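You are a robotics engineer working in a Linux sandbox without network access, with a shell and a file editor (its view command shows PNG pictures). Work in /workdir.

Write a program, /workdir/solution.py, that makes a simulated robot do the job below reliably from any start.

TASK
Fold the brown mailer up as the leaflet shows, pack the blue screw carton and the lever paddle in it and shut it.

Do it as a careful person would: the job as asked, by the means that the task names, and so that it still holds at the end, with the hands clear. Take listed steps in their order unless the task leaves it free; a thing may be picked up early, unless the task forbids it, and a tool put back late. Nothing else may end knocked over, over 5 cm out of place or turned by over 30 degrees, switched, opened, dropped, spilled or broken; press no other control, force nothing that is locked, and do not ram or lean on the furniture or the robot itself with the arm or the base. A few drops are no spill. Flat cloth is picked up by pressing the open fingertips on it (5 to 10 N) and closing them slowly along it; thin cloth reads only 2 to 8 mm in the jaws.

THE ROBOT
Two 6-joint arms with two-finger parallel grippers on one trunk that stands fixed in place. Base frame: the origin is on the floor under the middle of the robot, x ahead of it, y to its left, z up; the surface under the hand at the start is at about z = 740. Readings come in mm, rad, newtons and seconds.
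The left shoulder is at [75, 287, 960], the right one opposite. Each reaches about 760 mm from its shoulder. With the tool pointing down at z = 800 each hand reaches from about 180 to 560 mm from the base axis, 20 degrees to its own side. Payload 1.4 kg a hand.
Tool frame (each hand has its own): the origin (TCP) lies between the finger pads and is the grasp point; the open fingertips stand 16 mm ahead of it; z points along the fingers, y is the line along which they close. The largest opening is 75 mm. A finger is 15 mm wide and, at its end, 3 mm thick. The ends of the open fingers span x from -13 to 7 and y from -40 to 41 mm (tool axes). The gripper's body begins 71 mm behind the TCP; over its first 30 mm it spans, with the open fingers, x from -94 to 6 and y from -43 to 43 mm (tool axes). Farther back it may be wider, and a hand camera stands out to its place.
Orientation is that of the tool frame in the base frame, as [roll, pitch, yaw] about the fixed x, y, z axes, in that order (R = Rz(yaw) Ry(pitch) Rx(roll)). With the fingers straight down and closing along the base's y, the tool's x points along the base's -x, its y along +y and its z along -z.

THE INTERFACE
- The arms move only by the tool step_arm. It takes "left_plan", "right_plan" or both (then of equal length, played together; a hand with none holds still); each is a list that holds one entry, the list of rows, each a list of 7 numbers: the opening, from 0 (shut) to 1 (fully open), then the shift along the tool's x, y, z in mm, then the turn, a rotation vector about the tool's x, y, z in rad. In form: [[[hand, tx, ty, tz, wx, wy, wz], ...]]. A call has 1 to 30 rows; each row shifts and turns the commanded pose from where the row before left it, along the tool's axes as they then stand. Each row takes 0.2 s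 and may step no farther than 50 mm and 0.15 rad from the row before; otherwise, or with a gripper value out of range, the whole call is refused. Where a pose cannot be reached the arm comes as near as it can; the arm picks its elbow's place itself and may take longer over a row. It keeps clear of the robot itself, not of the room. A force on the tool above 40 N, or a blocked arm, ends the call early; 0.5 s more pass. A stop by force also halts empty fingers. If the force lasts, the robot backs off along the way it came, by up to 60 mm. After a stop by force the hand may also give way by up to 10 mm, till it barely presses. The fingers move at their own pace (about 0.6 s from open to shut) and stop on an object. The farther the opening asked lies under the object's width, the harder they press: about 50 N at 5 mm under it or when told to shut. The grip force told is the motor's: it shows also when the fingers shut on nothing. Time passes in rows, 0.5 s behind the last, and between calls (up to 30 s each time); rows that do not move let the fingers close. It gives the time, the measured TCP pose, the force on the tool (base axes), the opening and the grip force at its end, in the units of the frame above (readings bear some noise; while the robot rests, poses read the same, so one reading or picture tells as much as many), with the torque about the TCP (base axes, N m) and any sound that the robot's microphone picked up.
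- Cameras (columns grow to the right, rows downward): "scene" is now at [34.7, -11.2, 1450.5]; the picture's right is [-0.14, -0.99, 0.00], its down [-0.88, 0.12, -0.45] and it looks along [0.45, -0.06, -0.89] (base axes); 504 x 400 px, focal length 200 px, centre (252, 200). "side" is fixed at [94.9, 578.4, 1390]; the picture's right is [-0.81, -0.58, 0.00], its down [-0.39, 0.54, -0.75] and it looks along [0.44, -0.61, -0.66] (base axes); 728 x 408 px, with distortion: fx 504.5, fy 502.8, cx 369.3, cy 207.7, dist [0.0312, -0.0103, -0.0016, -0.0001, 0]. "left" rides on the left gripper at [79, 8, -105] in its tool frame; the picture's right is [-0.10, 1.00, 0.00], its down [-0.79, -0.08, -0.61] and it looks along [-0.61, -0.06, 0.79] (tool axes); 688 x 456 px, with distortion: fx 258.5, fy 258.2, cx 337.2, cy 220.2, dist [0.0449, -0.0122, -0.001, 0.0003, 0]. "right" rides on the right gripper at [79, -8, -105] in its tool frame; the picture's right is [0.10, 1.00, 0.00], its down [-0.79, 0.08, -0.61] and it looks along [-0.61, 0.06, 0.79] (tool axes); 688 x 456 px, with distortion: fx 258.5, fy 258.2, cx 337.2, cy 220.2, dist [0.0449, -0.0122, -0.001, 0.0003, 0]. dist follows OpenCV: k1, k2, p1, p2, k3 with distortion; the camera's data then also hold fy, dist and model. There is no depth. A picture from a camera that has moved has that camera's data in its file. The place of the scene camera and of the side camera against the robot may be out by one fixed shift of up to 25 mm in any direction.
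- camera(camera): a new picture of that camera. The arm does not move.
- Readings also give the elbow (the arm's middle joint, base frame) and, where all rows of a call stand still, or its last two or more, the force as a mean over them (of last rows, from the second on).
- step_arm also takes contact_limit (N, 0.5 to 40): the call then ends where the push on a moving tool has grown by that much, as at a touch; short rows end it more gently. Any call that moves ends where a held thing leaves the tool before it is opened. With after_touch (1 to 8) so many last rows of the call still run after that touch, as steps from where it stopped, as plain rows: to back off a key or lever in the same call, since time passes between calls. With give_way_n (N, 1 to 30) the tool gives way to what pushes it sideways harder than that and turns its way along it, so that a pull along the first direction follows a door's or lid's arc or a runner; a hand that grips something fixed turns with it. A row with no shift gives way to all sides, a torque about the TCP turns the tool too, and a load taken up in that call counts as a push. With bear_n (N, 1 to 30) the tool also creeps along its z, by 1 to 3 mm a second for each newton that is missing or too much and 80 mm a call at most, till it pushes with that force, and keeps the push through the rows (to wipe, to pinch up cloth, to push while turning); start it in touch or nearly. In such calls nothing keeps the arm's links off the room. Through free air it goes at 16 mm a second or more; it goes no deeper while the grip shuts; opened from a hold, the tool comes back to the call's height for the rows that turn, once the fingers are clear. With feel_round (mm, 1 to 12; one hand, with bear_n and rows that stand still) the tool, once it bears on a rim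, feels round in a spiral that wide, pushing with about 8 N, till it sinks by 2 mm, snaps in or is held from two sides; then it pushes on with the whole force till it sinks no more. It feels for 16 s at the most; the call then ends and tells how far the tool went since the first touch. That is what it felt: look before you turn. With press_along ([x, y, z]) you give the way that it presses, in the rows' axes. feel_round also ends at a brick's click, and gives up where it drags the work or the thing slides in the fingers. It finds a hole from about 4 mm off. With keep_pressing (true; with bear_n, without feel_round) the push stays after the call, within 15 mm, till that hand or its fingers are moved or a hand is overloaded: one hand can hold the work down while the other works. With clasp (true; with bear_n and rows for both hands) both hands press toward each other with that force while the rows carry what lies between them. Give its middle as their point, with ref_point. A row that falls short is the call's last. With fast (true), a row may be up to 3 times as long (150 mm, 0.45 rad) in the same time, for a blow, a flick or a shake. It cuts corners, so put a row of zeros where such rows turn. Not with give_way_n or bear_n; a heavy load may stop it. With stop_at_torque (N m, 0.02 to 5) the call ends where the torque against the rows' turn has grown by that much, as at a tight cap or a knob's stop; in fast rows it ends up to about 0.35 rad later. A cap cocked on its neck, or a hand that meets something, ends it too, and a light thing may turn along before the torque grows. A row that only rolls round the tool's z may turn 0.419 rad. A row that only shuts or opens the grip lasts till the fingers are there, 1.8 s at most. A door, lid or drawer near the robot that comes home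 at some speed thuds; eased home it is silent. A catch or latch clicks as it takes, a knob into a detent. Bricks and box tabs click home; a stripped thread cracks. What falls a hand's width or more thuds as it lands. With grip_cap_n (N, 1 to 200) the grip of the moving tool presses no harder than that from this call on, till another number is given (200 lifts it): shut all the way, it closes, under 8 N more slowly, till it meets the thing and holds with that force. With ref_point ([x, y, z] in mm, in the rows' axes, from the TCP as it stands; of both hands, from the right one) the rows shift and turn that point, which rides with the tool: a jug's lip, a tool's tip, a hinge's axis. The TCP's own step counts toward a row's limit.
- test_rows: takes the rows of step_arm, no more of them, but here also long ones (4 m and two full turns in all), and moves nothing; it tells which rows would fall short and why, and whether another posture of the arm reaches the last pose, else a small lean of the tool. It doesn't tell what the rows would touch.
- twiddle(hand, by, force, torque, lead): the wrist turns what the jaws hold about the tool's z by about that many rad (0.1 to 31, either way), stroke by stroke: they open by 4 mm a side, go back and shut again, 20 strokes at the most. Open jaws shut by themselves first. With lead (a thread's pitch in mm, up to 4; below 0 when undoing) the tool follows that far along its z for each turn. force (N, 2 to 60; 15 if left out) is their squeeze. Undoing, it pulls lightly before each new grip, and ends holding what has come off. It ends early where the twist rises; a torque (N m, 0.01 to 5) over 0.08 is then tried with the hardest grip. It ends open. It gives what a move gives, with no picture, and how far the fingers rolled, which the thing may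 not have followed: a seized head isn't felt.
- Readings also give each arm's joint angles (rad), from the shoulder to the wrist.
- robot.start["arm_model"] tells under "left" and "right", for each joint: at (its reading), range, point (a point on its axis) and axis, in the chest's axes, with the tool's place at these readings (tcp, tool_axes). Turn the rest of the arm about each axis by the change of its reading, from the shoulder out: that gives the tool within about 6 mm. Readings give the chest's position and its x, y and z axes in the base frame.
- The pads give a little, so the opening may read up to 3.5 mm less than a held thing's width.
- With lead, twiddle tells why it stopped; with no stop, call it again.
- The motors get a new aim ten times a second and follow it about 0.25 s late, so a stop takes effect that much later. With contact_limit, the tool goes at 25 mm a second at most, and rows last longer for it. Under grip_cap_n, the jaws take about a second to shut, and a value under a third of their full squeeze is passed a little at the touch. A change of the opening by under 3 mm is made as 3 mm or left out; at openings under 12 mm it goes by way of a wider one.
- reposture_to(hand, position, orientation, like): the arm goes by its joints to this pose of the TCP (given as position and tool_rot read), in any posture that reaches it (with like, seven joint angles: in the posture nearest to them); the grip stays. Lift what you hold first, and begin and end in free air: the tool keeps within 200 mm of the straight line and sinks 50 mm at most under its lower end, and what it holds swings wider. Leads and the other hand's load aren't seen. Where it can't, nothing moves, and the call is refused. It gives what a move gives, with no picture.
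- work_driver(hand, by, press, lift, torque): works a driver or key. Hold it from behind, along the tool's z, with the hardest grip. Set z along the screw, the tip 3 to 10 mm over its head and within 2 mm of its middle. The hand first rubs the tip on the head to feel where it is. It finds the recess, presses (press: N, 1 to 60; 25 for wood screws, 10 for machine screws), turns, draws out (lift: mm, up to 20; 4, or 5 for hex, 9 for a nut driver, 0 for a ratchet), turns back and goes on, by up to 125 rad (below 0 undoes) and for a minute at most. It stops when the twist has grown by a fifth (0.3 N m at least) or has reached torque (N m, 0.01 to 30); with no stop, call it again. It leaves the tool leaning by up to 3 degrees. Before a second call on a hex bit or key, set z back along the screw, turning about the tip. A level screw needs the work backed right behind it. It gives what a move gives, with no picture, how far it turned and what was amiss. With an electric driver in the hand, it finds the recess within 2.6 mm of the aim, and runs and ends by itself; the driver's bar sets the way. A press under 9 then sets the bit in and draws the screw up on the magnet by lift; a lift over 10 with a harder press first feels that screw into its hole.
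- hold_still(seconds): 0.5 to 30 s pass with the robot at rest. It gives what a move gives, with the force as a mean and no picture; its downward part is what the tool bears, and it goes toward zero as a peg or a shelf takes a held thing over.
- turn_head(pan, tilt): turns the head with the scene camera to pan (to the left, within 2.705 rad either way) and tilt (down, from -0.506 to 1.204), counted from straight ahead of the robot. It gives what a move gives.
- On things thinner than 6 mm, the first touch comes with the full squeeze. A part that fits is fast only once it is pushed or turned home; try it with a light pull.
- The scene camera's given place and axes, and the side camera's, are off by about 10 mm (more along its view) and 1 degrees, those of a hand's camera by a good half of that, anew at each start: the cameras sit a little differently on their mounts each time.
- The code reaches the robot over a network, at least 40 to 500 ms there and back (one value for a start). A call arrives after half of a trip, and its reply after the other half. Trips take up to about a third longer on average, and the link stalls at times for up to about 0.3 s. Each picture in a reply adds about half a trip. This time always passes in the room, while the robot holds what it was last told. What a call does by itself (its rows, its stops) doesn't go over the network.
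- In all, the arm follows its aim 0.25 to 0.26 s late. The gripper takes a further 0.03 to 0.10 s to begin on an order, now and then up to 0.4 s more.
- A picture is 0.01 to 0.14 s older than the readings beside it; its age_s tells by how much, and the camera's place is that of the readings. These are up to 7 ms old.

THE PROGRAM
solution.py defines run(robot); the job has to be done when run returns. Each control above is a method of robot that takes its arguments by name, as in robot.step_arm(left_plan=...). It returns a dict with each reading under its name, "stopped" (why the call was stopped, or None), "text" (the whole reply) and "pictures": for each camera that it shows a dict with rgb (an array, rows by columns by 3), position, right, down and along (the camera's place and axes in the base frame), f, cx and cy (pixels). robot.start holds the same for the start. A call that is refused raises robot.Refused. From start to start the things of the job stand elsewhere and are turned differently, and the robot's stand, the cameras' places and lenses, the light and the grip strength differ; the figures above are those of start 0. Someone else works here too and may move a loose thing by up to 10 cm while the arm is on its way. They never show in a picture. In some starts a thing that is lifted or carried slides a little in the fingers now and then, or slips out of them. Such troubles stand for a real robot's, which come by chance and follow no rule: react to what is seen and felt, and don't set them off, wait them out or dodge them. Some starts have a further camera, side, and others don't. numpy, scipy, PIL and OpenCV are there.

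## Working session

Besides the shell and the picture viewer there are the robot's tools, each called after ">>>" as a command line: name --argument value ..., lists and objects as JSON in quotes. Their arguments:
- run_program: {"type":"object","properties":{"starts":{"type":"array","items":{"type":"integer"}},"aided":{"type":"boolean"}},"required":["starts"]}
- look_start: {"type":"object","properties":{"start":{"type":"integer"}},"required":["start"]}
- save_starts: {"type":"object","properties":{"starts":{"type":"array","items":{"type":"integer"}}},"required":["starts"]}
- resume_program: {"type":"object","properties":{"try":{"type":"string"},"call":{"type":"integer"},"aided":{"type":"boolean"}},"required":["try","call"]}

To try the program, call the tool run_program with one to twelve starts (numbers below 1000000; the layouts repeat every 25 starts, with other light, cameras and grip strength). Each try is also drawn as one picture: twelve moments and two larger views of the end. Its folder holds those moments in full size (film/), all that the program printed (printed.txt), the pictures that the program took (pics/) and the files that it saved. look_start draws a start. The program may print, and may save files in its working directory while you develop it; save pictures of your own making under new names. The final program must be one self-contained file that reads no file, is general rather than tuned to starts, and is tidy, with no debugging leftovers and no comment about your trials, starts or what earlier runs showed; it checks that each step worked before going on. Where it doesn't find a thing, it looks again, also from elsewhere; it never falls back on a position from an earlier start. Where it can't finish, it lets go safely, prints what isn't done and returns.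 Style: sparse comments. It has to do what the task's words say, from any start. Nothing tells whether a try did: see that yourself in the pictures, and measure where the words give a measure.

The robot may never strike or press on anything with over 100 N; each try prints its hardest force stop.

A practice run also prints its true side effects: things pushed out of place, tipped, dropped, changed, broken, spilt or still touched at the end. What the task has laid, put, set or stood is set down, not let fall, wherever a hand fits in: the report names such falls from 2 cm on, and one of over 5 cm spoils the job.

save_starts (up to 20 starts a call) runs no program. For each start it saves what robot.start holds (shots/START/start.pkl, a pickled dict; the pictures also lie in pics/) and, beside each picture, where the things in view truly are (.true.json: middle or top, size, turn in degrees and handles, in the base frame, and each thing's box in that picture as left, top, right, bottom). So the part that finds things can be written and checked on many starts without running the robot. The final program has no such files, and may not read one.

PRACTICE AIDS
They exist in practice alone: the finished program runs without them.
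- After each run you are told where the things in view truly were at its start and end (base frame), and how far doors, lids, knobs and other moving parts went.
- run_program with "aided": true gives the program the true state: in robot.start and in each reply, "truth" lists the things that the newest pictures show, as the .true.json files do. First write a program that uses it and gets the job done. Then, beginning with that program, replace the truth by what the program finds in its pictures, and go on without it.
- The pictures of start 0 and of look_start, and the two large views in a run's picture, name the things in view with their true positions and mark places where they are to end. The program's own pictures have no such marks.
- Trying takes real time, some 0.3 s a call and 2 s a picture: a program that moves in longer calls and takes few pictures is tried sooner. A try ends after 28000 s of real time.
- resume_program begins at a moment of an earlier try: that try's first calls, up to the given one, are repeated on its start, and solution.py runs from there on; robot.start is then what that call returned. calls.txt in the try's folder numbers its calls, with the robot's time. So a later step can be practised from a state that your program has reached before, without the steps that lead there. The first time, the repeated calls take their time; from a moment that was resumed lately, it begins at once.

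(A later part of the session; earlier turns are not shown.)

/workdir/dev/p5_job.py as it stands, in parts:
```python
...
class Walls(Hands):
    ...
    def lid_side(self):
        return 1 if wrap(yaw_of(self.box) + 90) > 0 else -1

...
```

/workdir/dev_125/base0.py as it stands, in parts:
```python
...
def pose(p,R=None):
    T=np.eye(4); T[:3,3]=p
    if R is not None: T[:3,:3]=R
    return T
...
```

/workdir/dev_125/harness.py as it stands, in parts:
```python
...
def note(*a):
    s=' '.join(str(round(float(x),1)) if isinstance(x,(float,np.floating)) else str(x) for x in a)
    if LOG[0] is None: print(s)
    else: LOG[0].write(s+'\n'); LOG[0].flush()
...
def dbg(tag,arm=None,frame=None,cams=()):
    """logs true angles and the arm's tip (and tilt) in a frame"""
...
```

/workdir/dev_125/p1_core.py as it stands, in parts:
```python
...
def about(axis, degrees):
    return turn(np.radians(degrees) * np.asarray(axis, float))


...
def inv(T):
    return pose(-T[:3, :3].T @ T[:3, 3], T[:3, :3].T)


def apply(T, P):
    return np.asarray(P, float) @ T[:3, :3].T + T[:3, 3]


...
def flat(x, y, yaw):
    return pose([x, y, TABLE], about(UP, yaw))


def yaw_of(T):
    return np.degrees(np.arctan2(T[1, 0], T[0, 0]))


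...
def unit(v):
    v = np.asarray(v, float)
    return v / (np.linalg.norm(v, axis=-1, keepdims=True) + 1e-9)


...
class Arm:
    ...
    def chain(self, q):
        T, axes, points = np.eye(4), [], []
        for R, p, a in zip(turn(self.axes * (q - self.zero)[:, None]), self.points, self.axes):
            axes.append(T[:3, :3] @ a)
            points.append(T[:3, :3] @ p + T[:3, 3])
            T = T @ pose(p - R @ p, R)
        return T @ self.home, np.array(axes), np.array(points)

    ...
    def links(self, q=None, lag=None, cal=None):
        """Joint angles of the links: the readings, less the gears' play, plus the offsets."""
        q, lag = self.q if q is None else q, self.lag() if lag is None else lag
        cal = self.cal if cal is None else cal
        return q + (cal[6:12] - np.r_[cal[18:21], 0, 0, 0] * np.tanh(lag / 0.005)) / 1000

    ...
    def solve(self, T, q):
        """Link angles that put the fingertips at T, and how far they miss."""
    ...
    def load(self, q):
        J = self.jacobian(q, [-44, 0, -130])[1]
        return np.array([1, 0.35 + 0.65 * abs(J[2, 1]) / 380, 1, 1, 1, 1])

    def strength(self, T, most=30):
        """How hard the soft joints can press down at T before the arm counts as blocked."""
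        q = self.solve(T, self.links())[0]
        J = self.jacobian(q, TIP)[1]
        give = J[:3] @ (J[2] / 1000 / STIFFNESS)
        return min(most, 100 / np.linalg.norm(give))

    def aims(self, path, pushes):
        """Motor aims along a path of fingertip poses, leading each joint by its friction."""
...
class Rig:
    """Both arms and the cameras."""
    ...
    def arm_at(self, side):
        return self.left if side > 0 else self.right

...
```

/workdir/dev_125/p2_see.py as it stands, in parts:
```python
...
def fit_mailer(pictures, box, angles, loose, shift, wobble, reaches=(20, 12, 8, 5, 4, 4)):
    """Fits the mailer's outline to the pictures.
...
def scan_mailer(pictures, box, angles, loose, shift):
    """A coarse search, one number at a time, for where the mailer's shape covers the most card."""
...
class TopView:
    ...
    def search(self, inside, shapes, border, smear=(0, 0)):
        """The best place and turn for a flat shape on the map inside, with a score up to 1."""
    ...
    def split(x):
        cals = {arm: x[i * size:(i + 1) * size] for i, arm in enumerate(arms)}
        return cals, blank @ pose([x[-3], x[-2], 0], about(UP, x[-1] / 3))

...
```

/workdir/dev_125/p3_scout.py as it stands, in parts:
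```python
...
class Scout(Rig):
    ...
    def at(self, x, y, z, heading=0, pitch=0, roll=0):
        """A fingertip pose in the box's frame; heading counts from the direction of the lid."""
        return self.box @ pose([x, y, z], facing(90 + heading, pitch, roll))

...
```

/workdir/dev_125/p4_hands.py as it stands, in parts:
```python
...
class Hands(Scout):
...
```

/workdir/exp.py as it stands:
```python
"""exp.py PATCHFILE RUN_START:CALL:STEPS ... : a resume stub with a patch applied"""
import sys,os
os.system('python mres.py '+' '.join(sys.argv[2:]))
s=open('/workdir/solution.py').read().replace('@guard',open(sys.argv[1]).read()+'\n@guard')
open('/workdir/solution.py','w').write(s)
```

View /workdir/runs/131_start142/film.png

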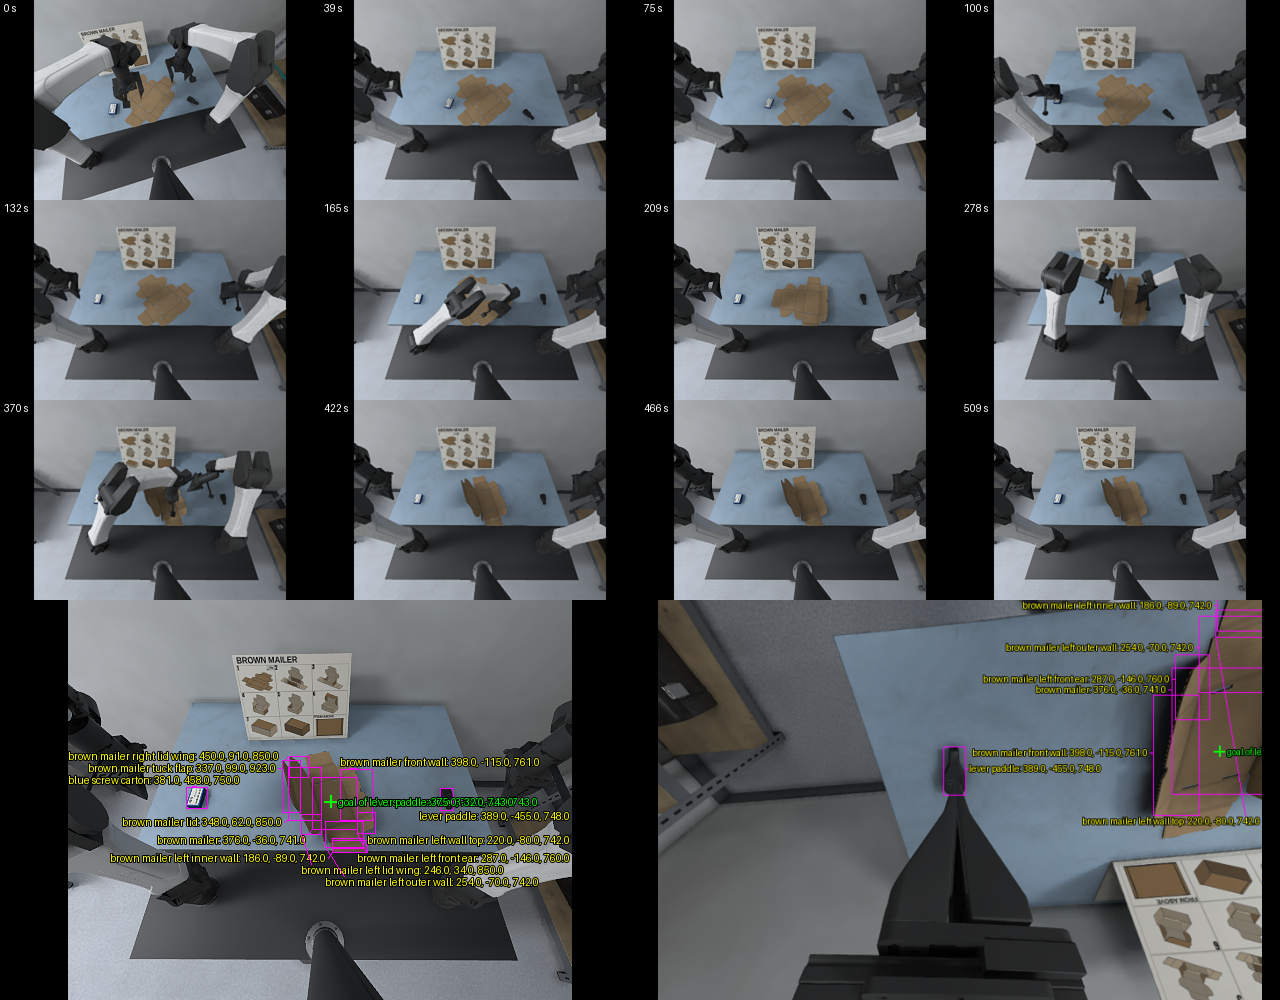

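```bash
cd /workdir && grep -n "PLATFORM" dev/p*.py dev/coll.py | head; grep -n "def at\b" -A6 dev/p*.py; grep -n "def slant" -A6 dev/p*.py; grep -n "def facing" -A5 dev/p1_core.py; cat > t2.py <<'E'
import sys,pickle,glob,re; sys.path.insert(0,'/workdir/dev')
import numpy as np, harness, coll
np.set_printoptions(precision=0,suppress=True,linewidth=190)
m=harness.load()
def clear(arm,q):
    F,axes,points=arm.chain(q); wrist=m.apply(F,[-44,0,-166])
    parts=np.array([(F@arm.mount)[:3,3],wrist,points[3],wrist+68*m.unit(axes[4]*(axes[4]@(points[4]-wrist)))])
    return np.linalg.norm(np.maximum(parts[:,::2]-m.PLATFORM,0),axis=1)-(22,36,36,36),parts
rows=[]
for d in sorted(glob.glob('runs/119_*')+glob.glob('runs/123_*')+glob.glob('runs/131_*')):
    L=open(d+'/log.txt').read(); g=re.search(r'^== raise the front wall call (\d+)',L,re.M)
    if not g: continue
    seg=L[g.start():].split('== ')[1]
    j,_=pickle.load(open(f'{d}/ck_{g[1]}.pkl','rb')); s=j.lid_side(); h=j.arm_at(s)
    T=j.at(-55*s,22,4,-90*s,10); f=h.strength(T,30); h.q=h.solve(T,h.links())[0]-h.cal[6:12]/1000; h.aim=h.q.copy()
    q=h.aims([T],np.array([[0,0,-f]]))[0]; c,p=clear(h,q)
    rows.append((c.min(),d[5:],s,j.box[:2,3],round(f),c,p[0],seg.count("robot's body"),re.search(r'flatten.*?\| (box[^|]*)',seg)[1]))
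for r in sorted(rows,key=lambda r:r[0]): print(*r[1:])
E
python t2.py; sed -n 1,200p dev/coll.py | grep -n "def clear" -B25 -A14
```

```text
dev/p1_core.py:17:PLATFORM = (170, 890)  # how far ahead and how high the robot's platform stands
dev/p1_core.py:199:        return miss < 1 and np.all(np.linalg.norm(np.maximum(parts[:, ::2] - PLATFORM, 0), axis=1) - berth > (22, 36, 36, 36))
dev/p3_scout.py:20:    def at(self, x, y, z, heading=0, pitch=0, roll=0):
dev/p3_scout.py-21-        """A fingertip pose in the box's frame; heading counts from the direction of the lid."""
dev/p3_scout.py-22-        return self.box @ pose([x, y, z], facing(90 + heading, pitch, roll))
dev/p3_scout.py-23-
dev/p3_scout.py-24-    def slant(self, spot, azimuth=0, lean=0, heading=0):
dev/p3_scout.py-25-        """A fingertip pose in the box's frame, the fingers leant toward azimuth; both angles count left from the lid's way."""
dev/p3_scout.py-26-        toward = about(UP, 90 + azimuth)
dev/p3_scout.py:24:    def slant(self, spot, azimuth=0, lean=0, heading=0):
dev/p3_scout.py-25-        """A fingertip pose in the box's frame, the fingers leant toward azimuth; both angles count left from the lid's way."""
dev/p3_scout.py-26-        toward = about(UP, 90 + azimuth)
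dev/p3_scout.py-27-        return self.box @ pose(spot, toward @ about([0, -1, 0], lean) @ toward.T @ facing(90 + heading))
dev/p3_scout.py-28-
dev/p3_scout.py-29-    def hinge(self, name, along=0):
dev/p3_scout.py-30-        return self.box @ folded(self.angles)[PANELS[name][0]] @ CREASES[name][0] @ pose([0, along, 0])
79:def facing(heading=0, pitch=0, roll=0):
80-    """Fingers down, camera looking along heading; pitch swings them that way, roll to its left."""
81-    return about(UP, heading) @ about([1, 0, 0], roll) @ about([0, -1, 0], pitch) @ np.diag([-1.0, 1, -1])
82-
83-
84-def raised(T, dz):
119_start94 1 [369. -85.] 29 [ -9.  95. 106. 135.] [183. -12. 791.] 4 box 1 1 1 
119_start97 -1 [368.  79.] 29 [ -8.  95. 104. 134.] [184.  19. 786.] 4 box -3 0 -1 
131_start141 1 [371. -80.] 28 [ -5.  95. 105. 134.] [187.  -9. 793.] 2 box 2 37 19 
131_start142 1 [373. -79.] 29 [ -2.  99. 108. 139.] [190.   5. 793.] 2 box 4 41 22 
119_start103 1 [370. -84.] 27 [ -1. 102. 112. 142.] [191. -28. 791.] 2 box 1 2 0 
131_start147 -1 [379.  75.] 29 [ -1. 103. 112. 144.] [191.  14. 785.] 0 box -3 -1 -1 
131_start149 1 [375. -84.] 28 [ -0. 104. 114. 145.] [192.  -6. 794.] 2 box 4 37 20 
123_start106 -1 [367.  81.] 28 [  1. 103. 113. 143.] [193.  12. 790.] 0 box -0 -0 -1 
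123_start115 1 [373. -80.] 28 [  2. 107. 119. 148.] [194.   1. 793.] 0 box 1 0 0 
131_start140 1 [373. -82.] 28 [  2. 107. 118. 147.] [194.  -1. 793.] 0 box 1 1 0 
119_start99 1 [374. -83.] 28 [  3. 107. 116. 148.] [195. -10. 792.] 0 box 0 0 -0 
131_start144 1 [370. -80.] 28 [  3. 107. 117. 148.] [195. -10. 791.] 0 box 0 1 0 
119_start92 1 [374. -78.] 28 [  4. 106. 115. 146.] [196.   3. 793.] 0 box -1 0 -0 
123_start110 -1 [370.  78.] 28 [  5. 108. 118. 149.] [197.  19. 786.] 0 box -0 -1 -0 
123_start105 1 [370. -78.] 29 [  6. 108. 117. 149.] [198. -16. 789.] 0 box 0 0 0 
131_start145 -1 [373.  84.] 28 [  6. 111. 121. 152.] [198.   8. 793.] 0 box -0 0 -0 
119_start98 -1 [375.  84.] 28 [  6. 105. 115. 145.] [198.  11. 786.] 0 box -0 1 -0 
119_start95 -1 [374.  80.] 28 [  6. 111. 121. 153.] [198.   4. 793.] 0 box -0 0 0 
123_start113 -1 [372.  81.] 28 [  6. 113. 124. 155.] [198.   0. 796.] 0 box 1 2 1 
131_start151 1 [375. -82.] 27 [  7. 112. 125. 153.] [199.   2. 798.] 0 box 1 -0 0 
123_start114 -1 [377.  80.] 28 [  8. 111. 121. 153.] [200.   3. 793.] 0 box -1 -0 -0 
131_start148 -1 [379.  76.] 28 [  8. 109. 119. 150.] [200.   1. 791.] 0 box 0 1 1 
123_start109 -1 [375.  77.] 28 [  9. 111. 119. 152.] [201.  19. 786.] 0 box -0 -0 -0 
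131_start143 1 [374. -81.] 28 [ 10. 117. 128. 159.] [202.   9. 799.] 0 box 1 2 -0 
119_start102 -1 [373.  87.] 28 [ 11. 111. 120. 152.] [203.  14. 787.] 0 box -1 0 0 
123_start104 -1 [373.  77.] 28 [ 11. 115. 124. 157.] [203.   8. 791.] 0 box -0 0 -0 
119_start101 1 [379. -79.] 27 [ 14. 118. 130. 160.] [206.   4. 797.] 0 box 2 -0 -0 
123_start111 1 [378. -83.] 27 [ 14. 118. 128. 160.] [206.  -5. 791.] 0 box 2 -1 1 
119_start100 1 [376. -77.] 28 [ 16. 116. 124. 157.] [208.   1. 790.] 0 box 0 1 -1 
131_start150 1 [377. -78.] 28 [ 16. 116. 124. 157.] [208.  -0. 790.] 0 box -1 1 -1 
119_start93 1 [374. -81.] 28 [ 18. 126. 137. 169.] [210.  12. 798.] 0 box -1 1 -0 
123_start107 1 [376. -80.] 28 [ 19. 120. 129. 162.] [211.  -3. 793.] 0 box -0 0 -0 
123_start108 1 [375. -88.] 27 [ 20. 124. 133. 166.] [212. -13. 791.] 0 box -0 0 0 
123_start112 -1 [373.  83.] 27 [ 22. 124. 133. 166.] [214.   3. 792.] 0 box -0 0 0 
119_start96 -1 [401.  84.] 26 [ 33. 133. 139. 175.] [225.  16. 785.] 0 box -2 0 -0 
131_start146 -1 [403.  74.] 27 [ 33. 133. 140. 176.] [225.   5. 787.] 0 box -3 0 -0 
1-"""dev only: rough sphere model of the arms"""
2-import numpy as np
3-S=np.array([[3,1.5,1.5,11,5,1],[3,-4,3,-4,8,1],[3,-8,5,-22,12,1],[3,-28,5,-25,9,1],[3,-5,12,-50,13,1],[3,-45,10,-48,15,1],[3,-80,12,-52,14,1],
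4- [3,-10,26,-85,17,0],[3,-78,26,-85,17,0],[3,-44,22,-85,20,0],[3,-44,0,-115,28,0],[3,-44,0,-145,28,0],[3,84,0,-112,15,0],[3,45,0,-114,8,0],[3,15,0,-114,8,0],
5- [2,5,0,-1,34,0],[1,70,3,9,31,0],[1,67,0,-31,31,0],[0,1,19,6,34,0],[0,0,10,-61,24,0],[0,0,0,-131,24,0],[0,0,16,-235,42,0]],float)
6-LK=S[:,0].astype(int)
7-def unit(v): return v/np.linalg.norm(v)
8-def frames(a,q):
9-    T,ax,pt=a.chain(q); c=T[:3,:3]@[-44,0,-166]+T[:3,3]; x=ax[4]*np.sign(ax[4]@(pt[4]-c))
10-    def F(o,z,x):
11-        z=unit(z); x=unit(x-z*(x@z)); M=np.eye(4); M[:3,:3]=np.array([x,np.cross(z,x),z]).T; M[:3,3]=o; return M
12-    u=np.cross(x,ax[3])
13-    return np.array([F(pt[3],pt[3]-pt[2],np.cross(ax[3],pt[3]-pt[2])),F(c,u*np.sign(u@(c-pt[3])),x),F(c,T[:3,2],x),T])
14-def balls(a,q,g):
15-    F=frames(a,q)[LK]; out=[]
16-    for s in (1,-1):
17-        p=S[:,1:4]*[1,s,1]+s*g*37.5*S[:,5:6]*[0,1,0]; out.append(np.einsum('sij,sj->si',F[:,:3,:3],p)+F[:,:3,3])
18-    return np.concatenate(out),np.r_[S[:,4],S[:,4]]
19:def clear(L,qL,gL,R,qR,gR):
20-    (a,r),(b,_)=balls(L,qL,gL),balls(R,qR,gR)
21-    p=np.r_[a,b]; d=np.stack([p[:,0]-170,np.abs(p[:,2]-850)-35],-1)
22-    return (np.linalg.norm(a[:,None]-b[None],axis=-1)-r[:,None]-r).min(),(np.linalg.norm(np.maximum(d,0),axis=-1)-np.r_[r,r]).min()
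23-_P={}
24-def panel_points(m):
25-    import cv2
26-    if not _P:
27-        for n,(_,_,_,poly) in m.PANELS.items():
28-            poly=np.array(poly,float); pts=[a+(b-a)*t for a,b in zip(poly,np.roll(poly,-1,0)) for t in np.linspace(0,1,2+int(np.linalg.norm(b-a)/5))]
29-            lo,hi=poly.min(0),poly.max(0)
30-            pts+=[(x,y) for x in np.arange(lo[0],hi[0],8) for y in np.arange(lo[1],hi[1],8) if cv2.pointPolygonTest(poly.astype(np.float32),(float(x),float(y)),False)>0]
31-            _P[n]=np.c_[np.array(pts),np.full(len(pts),1.5)]
32-    return _P
33-def to_box(m,arm,q,g,box,angles,rmin=11,skip=()):
```

```bash
cd /workdir && ls -d dev_* solution_*; for d in $(ls -d dev_1[12]*); do echo $d; diff $d/p1_core.py dev/p1_core.py | head -0; done; sed -n 143,160p runs/131_start141/calls.txt | tr '\n' ';'; echo; sed -n 174,190p runs/119_start103/calls.txt | tr '\n' ';'; grep -n "STEP 6" -A8 runs/119_start103/log.txt | cut -c1-200;  grep -n "STEP 6" -A14 runs/131_start149/log.txt | cut -c1-200
```

```text
dev_076
dev_078
dev_085
dev_094
dev_098
dev_100
dev_106
dev_111
dev_118
dev_123
dev_125
solution_106.py
solution_111.py
solution_118.py
solution_122.py
solution_124.py
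solution_125.py
dev_111
dev_118
dev_123
dev_125
143 282.2 s step_arm;144 283.9 s step_arm;145 285.6 s step_arm;146 286.8 s step_arm;147 287.7 s step_arm;148 288.7 s reposture_to;149 290.4 s step_arm;150 291.4 s step_arm;151 292.3 s reposture_to;152 294.1 s step_arm;153 296.9 s step_arm;154 298.6 s step_arm;155 300.9 s step_arm;156 302.7 s step_arm;157 304.3 s step_arm;158 307.6 s step_arm;159 310.0 s step_arm;160 311.7 s step_arm;
174 310.9 s step_arm;175 312.5 s step_arm;176 314.2 s step_arm;177 315.3 s step_arm;178 316.1 s step_arm;179 317.1 s reposture_to;180 318.8 s step_arm;181 319.6 s step_arm;182 320.6 s reposture_to;183 322.2 s step_arm;184 324.9 s step_arm;185 326.6 s step_arm;186 328.9 s step_arm;187 330.6 s step_arm;188 331.9 s step_arm;189 333.1 s step_arm;190 334.4 s step_arm;97:STEP 6
98-== raise the front wall call 172 t 303.2
99-  [ 178 left hand out of reach, approached as far as the arm can : row 1 (row 1: the arm would meet the robot's body; short by 7.0 mm and 0.017 rad) ]
100-  [ 181 left hand out of reach, approached as far as the arm can : row 1 (row 1: the arm would meet the robot's body; short by 30.0 mm and 0.07 rad) ]
101-#188 flatten [146.  57.] | box 1 2 0 | front=145 Lfe=-23 Rfe=-23 | tip -47 38 32 off -2 -1 -2 F -8 1 -15 o0 g41
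102-#189 flatten [152.  57.] | box 1 2 0 | front=151 Lfe=-39 Rfe=-39 | tip -50 37 27 off -3 -1 -5 F -10 -1 -19 o0 g41
103-#190 flatten [159.  57.] | box 1 2 0 | front=158 Lfe=-67 Rfe=-62 | tip -53 37 21 off -3 0 -6 F -8 -1 -20 o0 g41
104-#191 flatten [160.  56.] | box 1 2 0 |  | tip -53 37 19 off 1 -0 -1 F -9 -2 -23 o0 g42
105-#192 flatten [160.  56.] | box 1 2 0 | Lfe=-69 | tip -53 38 19 off -0 0 -0 F -8 -1 -24 o0 g42
89:STEP 6
90-== raise the front wall call 160 t 267.7
91-  [ 166 left hand out of reach, approached as far as the arm can : row 1 (row 1: the arm would meet the robot's body; short by 7.0 mm and 0.017 rad) ]
92-  [ 169 left hand out of reach, approached as far as the arm can : row 2 (row 2: the arm would meet the robot's body; short by 5.0 mm and 0.017 rad) ]
93-#176 flatten [185.  36.] | box 4 37 20 | back=78 front=58 | tip -36 43 -3 off 3 -2 -8 F -2 2 -17 o0 g39
94-#181 obs err [ -3.7 -11.4] -3.7 moved [ 4.4 26.9] 17.6 share 31 front:62/51 back:75/77 lid:-20/-20 Rfe:-32/0 Lfe:4/0 | front=51
95-== raise the front wall call 181 t 306.1
96-#193 flatten [150.  55.] | box 3 12 4 | front=142 Lfe=-15 Rfe=-15 | tip -48 35 28 off -2 -0 -3 F -7 0 -13 o0 g40
97-#194 flatten [154.  56.] | box 3 12 4 | front=147 Lfe=-27 Rfe=-27 | tip -50 34 24 off -3 -1 -4 F -10 -3 -18 o0 g40
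98-#195 flatten [157.  56.] | box 3 12 4 | front=151 Lfe=-40 Rfe=-40 | tip -52 35 22 off -1 1 -2 F -9 -3 -20 o0 g40
99-#196 flatten [164.  56.] | box 3 12 4 | front=160 Lfe=-73 Rfe=-73 | tip -54 35 15 off -3 0 -7 F -6 -0 -18 o0 g39
100-#201 obs err [-0.  -0.4] -0.4 moved [ 2.9 11.3] 3.3 share 78 front:89/88 back:76/77 lid:-18/-20 Rfe:27/-35 Lfe:-36/-35 | front=88 Lfe=-35 Rfe=-35
101-END 6@344 88 77
102-STEP 7
103-== turn the mailer square call 201 t 343.8
```

```bash
cd /workdir && diff dev_118/p1_core.py dev/p1_core.py; grep -n "def flatten" -A22 dev/p4_hands.py; grep -n "def sweep" -A18 dev/p4_hands.py
```

```text
231c231
<         T, J = self.jacobian(q, [-44, 0, -130])
---
>         J = self.jacobian(q, [-44, 0, -130])[1]
298c298
<                     arm.grip = grips[arm][min(i, len(grips[arm]) - 1)]
---
>                     arm.grip = np.clip(grips[arm][min(i, len(grips[arm]) - 1)], 0, 1)
310c310,312
<             self.resync(self.arms if reply["stopped"] else [self.anchor(arm, reply) for arm in aims])
---
>             for arm in aims:
>                 self.anchor(arm, reply)
>             self.resync(self.arms if reply["stopped"] else aims)
332c334
<         """Sets the arm's command to where the arm stands."""
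---
>         """Sets the arm's command to its reading, since it is not known after rows that were cut short."""
334,336c336,337
<             self.take(self.robot.reposture_to(hand=arm.name, position=reply[arm.name + "_position"],
<                                               orientation=reply[arm.name + "_tool_rot"], like=reply[arm.name + "_joint angles"]))
<         return arm
---
>             self.robot.reposture_to(hand=arm.name, position=reply[arm.name + "_position"],
>                                     orientation=reply[arm.name + "_tool_rot"], like=reply[arm.name + "_joint angles"])
150:    def flatten(self, arm, crease, goal=163):
151-        """Bears down on a wall that leans over the floor, so that it springs back no further than upright."""
152-        for share in (0.7, 1, 1, 1, 1):
153-            angle = np.radians(self.polar(arm, crease)[0])
154-            way = crease[:3, :3] @ [-np.sin(angle), 0, np.cos(angle)]
155-            self.follow({arm: [arm.tip()]}, push={arm: share * arm.strength(arm.tip(), 26) * way}, rest=2)
156-            dbg(f'flatten {np.round(self.polar(arm, crease))}', arm, crease)
157-            if self.polar(arm, crease)[0] > goal:
158-                break
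159-
160-    def trace(self, forks, stations, step=12, **options):
161-        """Takes the inner fingertips through stations: a fork's six numbers, then the push along u and z."""
162-        rows = []
163-        for a, b in zip(stations, stations[1:]):
164-            change = np.subtract(b, a)
165-            count = 1 + int(max(np.abs(change[:6]) / [step, step, 7, 16, 7, step]))
166-            rows += [a + change * k / count for k in range(1, count + 1)]
167-        self.follow({fork.arm: [fork(*row[:6]) for row in rows] for fork in forks},
168-                    push={fork.arm: [fork.frame[:3, :3] @ [row[6], 0, row[7]] for row in rows] for fork in forks},
169-                    grips={fork.arm: [row[3] / 75 for row in rows] for fork in forks}, **options)
127:    def sweep(self, arm, crease, stations, orient, stiffness, step=14, rest=1):
128-        """Pushes a flap round its crease; a station is (place along the crease, angle, radius).
129-
130-        orient is the hand's orientation, or one for each station.
131-        """
132-        turns = [pose(R=R) for R in np.broadcast_to(orient, (len(stations), 3, 3))]
133-        path, pushes = [], []
134-        for a, b, A, B in zip(stations, stations[1:], turns, turns[1:]):
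135-            length = max(abs(b[0] - a[0]), np.radians(abs(b[1] - a[1])) * b[2], abs(b[2] - a[2]))
136-            count = 1 + int(max(length / step, gap(A, B)[1] / 0.12))
137-            rub = 0.3 * np.clip((b[2] - a[2]) / 10, -1, 1)
138-            for t in np.arange(1, count + 1) / count:
139-                along, angle, radius = np.add(a, t * np.subtract(b, a))
140-                c, s = np.cos(np.radians(angle)), np.sin(np.radians(angle))
141-                path.append(pose(apply(crease, [radius * c, along, radius * s]), between(A, B, t)[:3, :3]))
142-                force = stiffness * np.clip(10 + angle, 0, 29 + 0.4 * angle) / radius * (b[1] > a[1])
143-                pushes.append(crease[:3, :3] @ [-s + rub * c, 0, c + rub * s] * force)
144-        self.follow({arm: path}, push={arm: pushes}, rest=rest)
145-
```

```bash
cd /workdir && sed -n 20,54p dev/harness.py; cat > patch_b.py <<'E'
import numpy as np
_take = m.Rig.take
def show(self, tag, r):
    a = self.left; F = m.inv(self.box); q = np.array(r["left_joint angles"])[m.JOINTS]
    note(tag, 'read', np.round(r["left_position"], 1), 'sent', np.round(a.sent[:3, 3], 1), 'force', r["left_contact_force"], 'stopped', r["stopped"], [k for k in r if 'command' in k])
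_send = m.Rig.send
def send(self, aims, *a, **k):
    try: return _send(self, aims, *a, **k)
    finally:
        if self.left in aims: show(self, f'send#{self.robot.n}', self.robot.last)
m.Rig.send = send
_anchor = m.Rig.anchor
def anchor(self, arm, reply):
    show(self, 'before anchor', reply); note(reply['text'][:900])
    _anchor(self, arm, reply); show(self, 'after anchor', self.robot.last); note(self.robot.last['text'][:300])
m.Rig.anchor = anchor
_flat = m.Hands.flatten
def flatten(self, arm, crease, goal=163):
    dbg('holder', self.left, None); show(self, 'holder', self.robot.last); raise SystemExit
m.Hands.flatten = flatten
E
python exp.py patch_b.py 131_141:141:6-6
```

```text
            if r.get('truth'): s.truth=r['truth']; KNOW.update({t['name']:t for t in r['truth']})
            if 'time_s' in r: s.last=r
            for key in r:
                if key not in KNOWN and key!='stops so far' and not key.startswith('stopped') and not key.startswith(('left_','right_')) and 'joints allow' not in key: note('  [',s.n,key,':',r[key],']')
            if r.get('stopped'): note('  [',s.n,'STOPPED',r['stopped'][:70],'forces before',prev['left_contact_force'],prev['right_contact_force'],'after',r['left_contact_force'],r['right_contact_force'],']')
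            return r
        return g
KNOWN={'stopped','text','time_s','chest position','chest axes','head pan, tilt','truth','pictures','taken'}
def short(n): return n.replace('brown mailer ','').replace('right ','R').replace('left ','L').replace(' wall','').replace('front ear','fe').replace('back ear','be').replace('lid wing','wing')
def state(job,tag='',cams=('scene',)):
    """takes pictures (so the truth is fresh) and logs the true angles"""
    if DRY[0]: return {}
    T={t['name']:t for t in job.robot.truth or []} if not cams else {}
    for c in cams:
        p=job.look({'left':job.left,'right':job.right}.get(c)); SHOTS.append((f'{job.robot.n} {tag}',p.rgb,c))
        for t in job.robot.truth or []: T[t['name']]=t
        KNOW.update({t['name']:t for t in job.robot.truth or []})
        pickle.dump(([p],dict(KNOW),job.box,dict(job.angles),None,getattr(job,'gauge',None),set(job.slack)),open(f'obs_{job.robot.n}.pkl','wb'))
    m=T.get('brown mailer',{})
    D=sys.modules['prog'].inv(job.box)@true_box(job) if m else np.eye(4)
    return f"#{job.robot.n} {tag} | box {D[0,3]:.0f} {D[1,3]:.0f} {sys.modules['prog'].yaw_of(D):.0f}"+(f" tilt {m.get('tilt')}" if m.get('tilt') else '')+' | '+line()
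SHOTS=[]; KNOW={}; TIMES={}
def sheet():
    import cv2
    if not SHOTS: return
    ims=[]
    for tag,rgb,c in SHOTS:
        rgb=np.asarray(rgb)
        if c=='scene': rgb=rgb[90:290,110:394]
        elif c!='side': rgb=rgb[60:340,130:544]
        im=cv2.resize(rgb,(560,380),interpolation=cv2.INTER_CUBIC); im=(255*(im/255.)**0.8).astype(np.uint8)
        cv2.putText(im,tag,(5,20),0,0.6,(255,255,0),2); ims.append(im)
    for k in range(0,len(ims),12):
        P=ims[k:k+12]; P+=[P[0]*0]*(-len(P)%3)
        cv2.imwrite(f'sheet{k//12}.jpg',np.vstack([np.hstack(P[i:i+3]) for i in range(0,len(P),3)])[:,:,::-1],[1,88])
{274.2: ((131, 141, 'start141'), 6.0, 6.0)}
```

>>> resume_program --try "131_start141" --call 141 --aided true

```text
start 141: the program ran to its end; ended at 302 s after 15 calls; force stops 0; side effects: spares is still touched; spares front is still touched; picture: runs/132_start141/film.png
truly, at the start (base frame, mm): brown mailer middle [402.0, -59.0, 741.0], turned -64.0 degrees; blue screw carton middle [438.0, 294.0, 750.0], turned 100.0 degrees; brown mailer inside top [406.0, -57.0, 743.0], turned -64.0 degrees; lever paddle middle [338.0, -377.0, 748.0], turned 148.0 degrees; brown mailer left inner wall middle [314.0, 118.0, 741.0], turned to 0.0 degrees (shut 90.0, open 0.0); brown mailer left wall top middle [330.0, 86.0, 741.0], turned to 0.0 degrees (shut 90.0, open 0.0); brown mailer front wall middle [323.0, -98.0, 741.0], turned to 0.0 degrees (shut 90.0, open 0.0); brown mailer left front ear middle [273.0, 5.0, 741.0], turned to -0.0 degrees (shut 90.0, open 0.0); brown mailer left outer wall middle [346.0, 54.0, 741.0], turned to -0.0 degrees (shut 90.0, open 0.0); brown mailer right front ear middle [375.0, -201.0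, 741.0], turned to -0.0 degrees (shut 90.0, open 0.0); brown mailer left back ear middle [430.0, 83.0, 741.0], turned to 0.0 degrees (shut 90.0, open 0.0); brown mailer right outer wall middle [458.0, -172.0, 741.0], turned to -0.0 degrees (shut 90.0, open 0.0); brown mailer right wall top middle [474.0, -204.0, 741.0], turned to 0.0 degrees (shut 90.0, open 0.0); brown mailer right inner wall middle [490.0, -235.0, 741.0], turned to 0.0 degrees (shut 90.0, open 0.0); brown mailer back wall middle [482.0, -19.0, 741.0], turned to -0.0 degrees (shut 90.0, open 0.0); brown mailer right back ear middle [532.0, -123.0, 741.0], turned to 0.0 degrees (shut 90.0, open 0.0)
truly, at the end (base frame, mm): brown mailer middle [369.0, -74.0, 741.0], turned -3.0 degrees; blue screw carton middle [383.0, 456.0, 750.0], turned -180.0 degrees; brown mailer inside top [369.0, -70.0, 743.0], turned -3.0 degrees; lever paddle middle [338.0, -377.0, 748.0], turned 148.0 degrees; brown mailer front wall middle [367.0, -106.0, 762.0], turned to 140.1 degrees (shut 90.0, open 0.0); brown mailer left outer wall middle [243.0, -67.0, 741.0], turned to -0.0 degrees (shut 90.0, open 0.0); brown mailer back wall middle [373.0, -13.0, 774.0], turned to 80.8 degrees (shut 90.0, open 0.0); brown mailer left front ear middle [253.0, -103.0, 765.0], turned to -9.6 degrees (shut 90.0, open 0.0); brown mailer left back ear middle [259.0, 1.0, 771.0], turned to -16.5 degrees (shut 90.0, open 0.0); brown mailer right front ear middle [482.0, -116.0, 765.0], turned to -9.6 degrees (shut 90.0, open 0.0); brown mailer left wall top middle [207.0, -65.0, 741.0], turned to -0.0 degrees (shut 90.0, open 0.0); brown mailer right outer wall middle [495.0, -81.0, 741.0], turned to -0.0 degrees (shut 90.0, open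 0.0); brown mailer left lid wing middle [269.0, 28.0, 852.0], turned to 0.4 degrees (shut 90.0, open 0.0); brown mailer right back ear middle [487.0, -12.0, 771.0], turned to -16.5 degrees (shut 90.0, open 0.0); brown mailer lid middle [375.0, 22.0, 852.0], turned to -23.3 degrees (shut 90.0, open 0.0); brown mailer left inner wall middle [172.0, -63.0, 741.0], turned to -0.0 degrees (shut 90.0, open 0.0)
truly, parts that move: brown mailer left inner wall turns from 90 (shut) to 0 (open) degrees: 0 at the start, 0 to 0 on the way, -0 at the end; brown mailer left wall top turns from 90 (shut) to 0 (open) degrees: 0 at the start, 0 to 0 on the way, -0 at the end; brown mailer front wall turns from 90 (shut) to 0 (open) degrees: 0 at the start, -0.1 to 140.1 on the way, 140.1 at the end; brown mailer left front ear turns from 90 (shut) to 0 (open) degrees: -0 at the start, -9.6 to 0.1 on the way, -9.6 at the end; brown mailer left outer wall turns from 90 (shut) to 0 (open) degrees: -0 at the start, -0 to 0.6 on the way, -0 at the end; brown mailer right front ear turns from 90 (shut) to 0 (open) degrees: -0 at the start, -9.6 to -0 on the way, -9.6 at the end; brown mailer left back ear turns from 90 (shut) to 0 (open) degrees: 0 at the start, -37 to 0.5 on the way, -16.5 at the end; brown mailer right outer wall turns from 90 (shut) to 0 (open) degrees: -0 at the start, -0 to -0 on the way, -0 at the end
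```

```bash
cd /workdir && cut -c1-330 $(ls -dt runs/*/ | head -1)log.txt | grep -v "^right_\|^chest\|elbow\|torque\|opening\|grip_force\|tool_rot\|joint angles"
```

```text
STEP 6
== raise the front wall call 141 t 274.5
send#142 read [302.7 -67.9 859.7] sent [306.7 -66.5 848.5] force [0.5, -0.5, 3.9] stopped None []
send#143 read [305.9 -68.6 835.7] sent [311.9 -62.9 823.5] force [-0.7, -1.1, 2.7] stopped None []
send#144 read [306.8 -70.7 772.7] sent [311.9 -63.4 760.7] force [-1.0, -1.7, 2.7] stopped None []
send#145 read [306.4 -70.9 765.4] sent [301.4 -45.4 727.8] force [-1.8, -0.3, 13.8] stopped None []
send#146 read [304.7 -71.4 764.5] sent [288.1 -33.6 714.1] force [2.6, -6.2, 19.1] stopped None []
  [ 147 left hand out of reach, approached as far as the arm can : row 1 (row 1: the arm would meet the robot's body; short by 33.0 mm and 0.087 rad) ]
before anchor read [303.  -70.3 763.1] sent [288.1 -33.6 714.1] force [2.6, -3.8, 20.6] stopped None []
time_s: 286.7
left_position: [303.0, -70.3, 763.1]
left_contact_force: [2.6, -3.8, 20.6]
left hand out of reach, approached as far as the arm can: row 1 (row 1: the arm would meet the robot's body; short by 33.0 mm and 0.087 rad)
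left joints allow a turn about the tool's z of: [2.967, 0.0]
after anchor read [305.7 -72.5 767.7] sent [288.1 -33.6 714.1] force [-1.0, 2.0, 4.2] stopped None []
time_s: 287.8
left_position: [305.7, -72.5, 767.7]
left_contact_force: [-1.0, 2.0, 4.2]
send#148 read [305.7 -72.5 767.7] sent [302.5 -70.2 763.4] force [-1.0, 2.0, 4.2] stopped None []
send#149 read [304.7 -71.6 764.9] sent [290.  -46.4 724.5] force [-2.3, 2.7, 14.5] stopped None []
  [ 150 left hand out of reach, approached as far as the arm can : row 1 (row 1: the arm would meet the robot's body; short by 4.0 mm and 0.017 rad) ]
before anchor read [303.9 -71.6 764. ] sent [290.  -46.4 724.5] force [1.2, -1.2, 20.6] stopped None []
time_s: 290.6
left_position: [303.9, -71.6, 764.0]
left_contact_force: [1.2, -1.2, 20.6]
left hand out of reach, approached as far as the arm can: row 1 (row 1: the arm would meet the robot's body; short by 4.0 mm and 0.017 rad)
left joints allow a turn about the tool's z of: [2.967, 0.0]
after anchor read [305.5 -73.  767.6] sent [290.  -46.4 724.5] force [0.4, -0.9, 3.1] stopped None []
time_s: 291.6
left_position: [305.5, -73.0, 767.6]
left_contact_force: [0.4, -0.9, 3.1]
send#151 read [305.5 -73.  767.6] sent [303.7 -72.  764.5] force [0.4, -0.9, 3.1] stopped None []
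send#152 read [305.9 -71.  765.5] sent [291.7 -41.9 730.9] force [0.6, -4.2, 12.6] stopped None []
#156 holder | box 3 9 5 | back=81 front=140 Lbe=-16 Lfe=-9 lid=-23 Rbe=-16 Rfe=-9 tuck flap=21 | tip -58 22 4 off 1 3 0 F -3 3 -13 o0 g42
holder read [306.8 -68.9 765.6] sent [291.7 -41.9 730.9] force [1.2, -2.0, 11.9] stopped None []
== end call 156 t 302.1
real s 25.8 {'step_arm': array([13., 23., 26.]), 'reposture_to': array([2., 2., 2.])}
```

```bash
cd /workdir && cp solution_125.py solution.py && cat runs/119_*/log.txt runs/123_*/log.txt runs/131_*/log.txt | grep -o "obs err.*share [0-9]*" | awk '{print $NF}' | sort -n | head -45 | tr '\n' ' '; echo; grep -H "obs err" runs/119_*/log.txt runs/123_*/log.txt runs/131_*/log.txt | grep -E "share ([0-4][0-9]|[0-9]) " | grep -v "start14[12]" | cut -c6-170 | head -30; grep -n "def overlap" -A22 dev/p2_see.py; grep -n "def fit_mailer" -A8 dev/p2_see.py
```

```text
12 18 19 19 20 20 20 20 21 21 21 21 23 26 26 29 29 29 30 31 32 35 37 38 40 41 42 42 42 44 44 45 45 46 46 46 47 47 47 48 48 48 48 49 49 
119_start100/log.txt:#80 obs err [-0.   0.4] 0.1 moved [-0.   0.4] 0.1 share 48  | 
119_start92/log.txt:#42 obs err [51.4 16.8] 0.2 moved [-0.1 -0. ] -0.0 share 48  | 
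119_start92/log.txt:#84 obs err [-0.5  0.4] -0.1 moved [-0.5  0.4] -0.1 share 20  | 
119_start93/log.txt:#79 obs err [ 0.6 -0.1] -0.0 moved [-0.1 -0.1] 0.1 share 42  | 
119_start94/log.txt:#80 obs err [ 0.6 -0.3] -1.0 moved [-0.   0.3] -0.3 share 26  | 
119_start98/log.txt:#83 obs err [0.5 0.6] -0.3 moved [0.4 0.4] -0.2 share 29  | 
119_start98/log.txt:#106 obs err [0.7 0.6] 0.1 moved [ 0.3 -0.2] 0.0 share 29  | 
123_start104/log.txt:#82 obs err [0.1 0.1] -0.0 moved [0.1 0.1] -0.0 share 42  | 
123_start105/log.txt:#81 obs err [-0.1  0.2] -0.0 moved [-0.1  0.2] -0.0 share 23  | 
123_start106/log.txt:#42 obs err [23.8  1.6] 0.4 moved [-0.1  0.1] -0.0 share 41  | 
123_start106/log.txt:#280 obs err [0.5 2.7] 0.6 moved [0.9 1.9] 1.0 share 49  | Rfe=82
123_start108/log.txt:#42 obs err [ -6.6 -23.5] 0.2 moved [0. 0.] -0.0 share 40  | 
123_start108/log.txt:#304 obs err [0.1 1. ] 0.1 moved [ 1.8 -2.3] 0.5 share 47  | 
123_start109/log.txt:#83 obs err [ 0.5 -0.6] 0.2 moved [ 0.5 -0.6] 0.2 share 37  | 
123_start109/log.txt:#123 obs err [ 0.8 -0.5] 0.5 moved [ 0.2 -0.6] 0.2 share 32  | 
123_start112/log.txt:#101 obs err [-0.6  1.2] 0.5 moved [-0.4  0.5] -0.0 share 47  | 
123_start113/log.txt:#98 obs err [ 0.4 -1. ] 0.2 moved [ 0.4 -0.9] 0.2 share 30  | 
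123_start113/log.txt:#318 obs err [-0.3  2.2] -0.8 moved [0.5 1.1] 0.6 share 44  | Rfe=84
123_start114/log.txt:#287 obs err [0.7 0.6] 0.7 moved [0.8 2.1] 0.9 share 49  | Rfe=82
123_start115/log.txt:#42 obs err [ 8.5 29.3] 0.8 moved [0. 0.] 0.0 share 45  | 
123_start115/log.txt:#66 obs err [-0.1  0.1] 0.1 moved [-0.1  0.1] 0.1 share 35  | 
123_start115/log.txt:#271 obs err [0.4 0.6] -0.5 moved [0.6 1.7] 0.9 share 45  | Rfe=85
131_start140/log.txt:#42 obs err [ 0.3 -4.9] -0.0 moved [0. 0.] -0.0 share 46  | 
131_start140/log.txt:#67 obs err [-0.1  0.3] 0.1 moved [-0.1  0.3] 0.1 share 46  | 
131_start140/log.txt:#304 obs err [0.3 0.4] -0.8 moved [-0.7 -1.1] -0.5 share 48  | 
131_start143/log.txt:#79 obs err [ 0.6 -0.9] 0.0 moved [-0.4 -0.3] 0.1 share 44  | 
131_start144/log.txt:#92 obs err [1.6 0.3] -0.8 moved [1.3 0.2] -0.0 share 12  | 
131_start145/log.txt:#98 obs err [0.1 0.1] -0.1 moved [0.2 0.1] -0.1 share 48  | 
131_start145/log.txt:#301 obs err [-0.4  1.2] -0.0 moved [0.8 0.8] 0.4 share 42  | Rfe=84
131_start145/log.txt:#333 obs err [-1.4  1.3] 0.1 moved [ 2.1 -5.4] 0.0 share 47  | 
178:def overlap(pictures, box, angles):
179-    """How much card, less how much table, the mailer would cover in the pictures (cm²)."""
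180-    corners = [apply(T, shape) for T, shape in zip(placed(box, angles), OUTLINES)]
181-    ends, total = np.cumsum([len(c) for c in corners])[:-1], 0
182-    for picture in pictures:
183-        kinds, zoom = picture.kinds()
184-        mask = np.zeros(kinds.shape, np.uint8)
185-        pixels = np.clip((picture.project(np.concatenate(corners)) + 0.5) * zoom - 0.5, -2000, 2000)
186-        for shape in np.split(np.round(pixels * 16).astype(np.int32), ends):
187-            cv2.fillPoly(mask, [shape], 1, shift=4)
188-        total += kinds[mask > 0].sum() * (np.linalg.norm(picture.place[:3, 3] - box[:3, 3]) / picture.focal[0] / zoom) ** 2 / 100
189-    return total
190-
191-
192-def scan_mailer(pictures, box, angles, loose, shift):
193-    """A coarse search, one number at a time, for where the mailer's shape covers the most card."""
194-    spread = np.array([shift, shift, shift / 2, *loose.values()], float)
195-
196-    def state(x):
197-        return box @ pose([x[0], x[1], 0], about(UP, x[2])), {**angles, **{n: angles.get(n, 0) + d for n, d in zip(loose, x[3:])}}
198-
199-    x = np.zeros(len(spread))
200-    for width in (3, 2, 1):
138:def fit_mailer(pictures, box, angles, loose, shift, wobble, reaches=(20, 12, 8, 5, 4, 4)):
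139-    """Fits the mailer's outline to the pictures.
140-
141-    loose, shift and wobble tell how far some creases (degrees), the mailer (mm) and each camera (mm) may be off.
142-    """
143-    count = 3 + len(loose)
144-    spread = np.r_[shift, shift, shift / 2, list(loose.values()), np.kron(wobble, [1, 1, 1, 3, 3, 3])] + 1e-3
145-    moves = np.array([[crease in lineage(name) for crease in loose] for name in NAMES], float)
146-    x = np.zeros(len(spread))
```

```bash
cd /workdir && cat > t3.py <<'E'
import sys,pickle,glob,re,time; sys.path.insert(0,'/workdir/dev')
import numpy as np, harness
np.set_printoptions(precision=1,suppress=True,linewidth=190)
m=harness.load()
def one(f,perturb=None):
    pictures,K,box,angles,loose,gauge,slack=pickle.load(open(f,'rb'))
    b=K['brown mailer']; true=gauge@m.flat(*b['centre'][:2],b['yaw'])
    if perturb is not None: box=box@m.flat(*perturb)@m.inv(m.flat(0,0,0))
    free={**dict.fromkeys(slack,8),**(loose or {})}
    def fit(B,shift,free): return m.fit_mailer(pictures,*m.scan_mailer(pictures,B,angles,free,shift),free,8,[0]+[1.5]*(len(pictures)-1))
    def err(F): D=m.inv(true)@F.box; return f"{D[:2,3]} {m.yaw_of(D):.0f} s{F.share*100:.0f} front {F.angles.get('front',0):.0f}"
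    t=time.time(); a=max((fit(box,s,free) for s in (0.1,6,35)),key=lambda F:F.share); t1=time.time()
    out=f"{f[5:]} {perturb} | {err(a)} {t1-t:.1f}s"
    if a.share<0.5:
        starts=[box@m.pose([x,y,0],m.about(m.UP,w)) for x in (-40,40) for y in (-40,40) for w in (-15,15)]
        fs=[fit(B,15,free) for B in starts]; b=max(fs,key=lambda F:F.share)
        out+=f" | {err(b)} n{sum(F.share>0.5 for F in fs)} {time.time()-t1:.1f}s"
    return out
if __name__=='__main__':
    from multiprocessing import Pool
    jobs=[(f'runs/131_start141/obs_{n}.pkl',) for n in (162,169,186,230,237)]+[(f'runs/131_start142/obs_{n}.pkl',) for n in (169,192,215)]+[('runs/131_start149/obs_181.pkl',)]
    rng=np.random.default_rng(0)
    for f in ('131_start141/obs_141','131_start149/obs_201','131_start141/obs_209','130_start137/obs_371','130_start137/obs_403'):
        for _ in range(4): jobs.append((f'runs/{f}.pkl',tuple(int(v) for v in rng.uniform(-1,1,3)*[70,70,25])))
    with Pool(4) as p:
        for r in p.starmap(one,jobs): print(r)
E
OMP_NUM_THREADS=1 timeout 550 python t3.py; nproc
```

```text
131_start141/obs_162.pkl None | [-25.5 -30.3] -14 s20 front 72 1.9s | [-0.6 -0.1] -0 s79 front 53 n6 5.0s
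131_start141/obs_169.pkl None | [-25.2 -28.8] -14 s21 front 73 1.6s | [-0.7 -0.1] -0 s78 front 53 n5 5.7s
131_start141/obs_186.pkl None | [-17.5 -28.1] -10 s21 front 74 2.4s | [-0.4 -0.6] -0 s80 front 53 n3 4.8s
131_start141/obs_230.pkl None | [-28.2 -30. ] -14 s20 front 74 1.7s | [-0.1 -0.2] -1 s81 front 54 n5 5.9s
131_start141/obs_237.pkl None | [-24.9 -28.1] -14 s20 front 75 1.6s | [ 0.1 -0.2] -1 s82 front 54 n4 4.8s
131_start142/obs_169.pkl None | [-23.9 -30.7] -14 s22 front 70 1.7s | [-0.  -0.1] -0 s78 front 48 n3 5.2s
131_start142/obs_192.pkl None | [-23.6 -30.4] -14 s21 front 66 2.4s | [ 0.3 -0.2] -0 s78 front 38 n4 5.1s
131_start142/obs_215.pkl None | [-23.8 -30.2] -14 s21 front 67 1.7s | [ 0.3 -0.1] -0 s79 front 38 n3 5.3s
131_start149/obs_181.pkl None | [-20.8 -29.2] -12 s19 front 72 1.7s | [-0.  -0.4] -0 s81 front 52 n3 5.2s
131_start141/obs_141.pkl (19, -32, -22) | [-1.2 -0.5] -1 s80 front 49 1.4s
131_start141/obs_141.pkl (-67, 43, 20) | [-1.1 -0.3] -1 s79 front 49 1.9s
131_start141/obs_141.pkl (14, 32, 2) | [-1.1 -0.1] -1 s80 front 49 1.4s
131_start141/obs_141.pkl (60, 44, -24) | [-1.2 -0.5] -1 s49 front 49 1.8s | [-1.  -0.3] -1 s80 front 49 n6 4.3s
131_start149/obs_201.pkl (50, -65, 11) | [ 0.1 -0.4] -0 s77 front 89 1.7s
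131_start149/obs_201.pkl (-45, 50, 2) | [ 0.3 -0.2] -0 s71 front 88 1.7s
131_start149/obs_201.pkl (-28, -10, -23) | [-0.  -0.4] -0 s78 front 89 1.7s
131_start149/obs_201.pkl (-52, 23, 7) | [ 0.1 -0.2] -0 s74 front 88 1.9s
131_start141/obs_209.pkl (16, -16, 24) | [-0.  -0.6] -0 s80 front 41 1.6s
131_start141/obs_209.pkl (67, 25, 7) | [ 0.  -0.5] -0 s81 front 40 1.6s
131_start141/obs_209.pkl (26, -15, -18) | [-0.1 -4.5] -1 s53 front 48 1.5s
131_start141/obs_209.pkl (31, 3, -9) | [-0.1 -4.7] -1 s53 front 48 1.8s
130_start137/obs_371.pkl (-1, 54, 21) | [-0.8  0.6] -0 s96 front 89 1.5s
130_start137/obs_371.pkl (-19, 10, -8) | [-0.8  0.6] -0 s95 front 89 1.7s
130_start137/obs_371.pkl (13, -22, -5) | [-0.8  0.5] -0 s95 front 89 1.5s
130_start137/obs_371.pkl (54, -38, 6) | [-0.8  0.5] -0 s95 front 89 1.6s
130_start137/obs_403.pkl (-58, 46, 14) | [-0.2  0.3] 1 s98 front 89 0.8s
130_start137/obs_403.pkl (-36, 52, -22) | [-0.2  0.3] 1 s98 front 89 0.8s
130_start137/obs_403.pkl (-22, -48, -2) | [-0.1  0.3] 1 s98 front 89 0.8s
130_start137/obs_403.pkl (41, -37, -22) | [-0.1  0.3] 1 s98 front 89 0.6s
2
```

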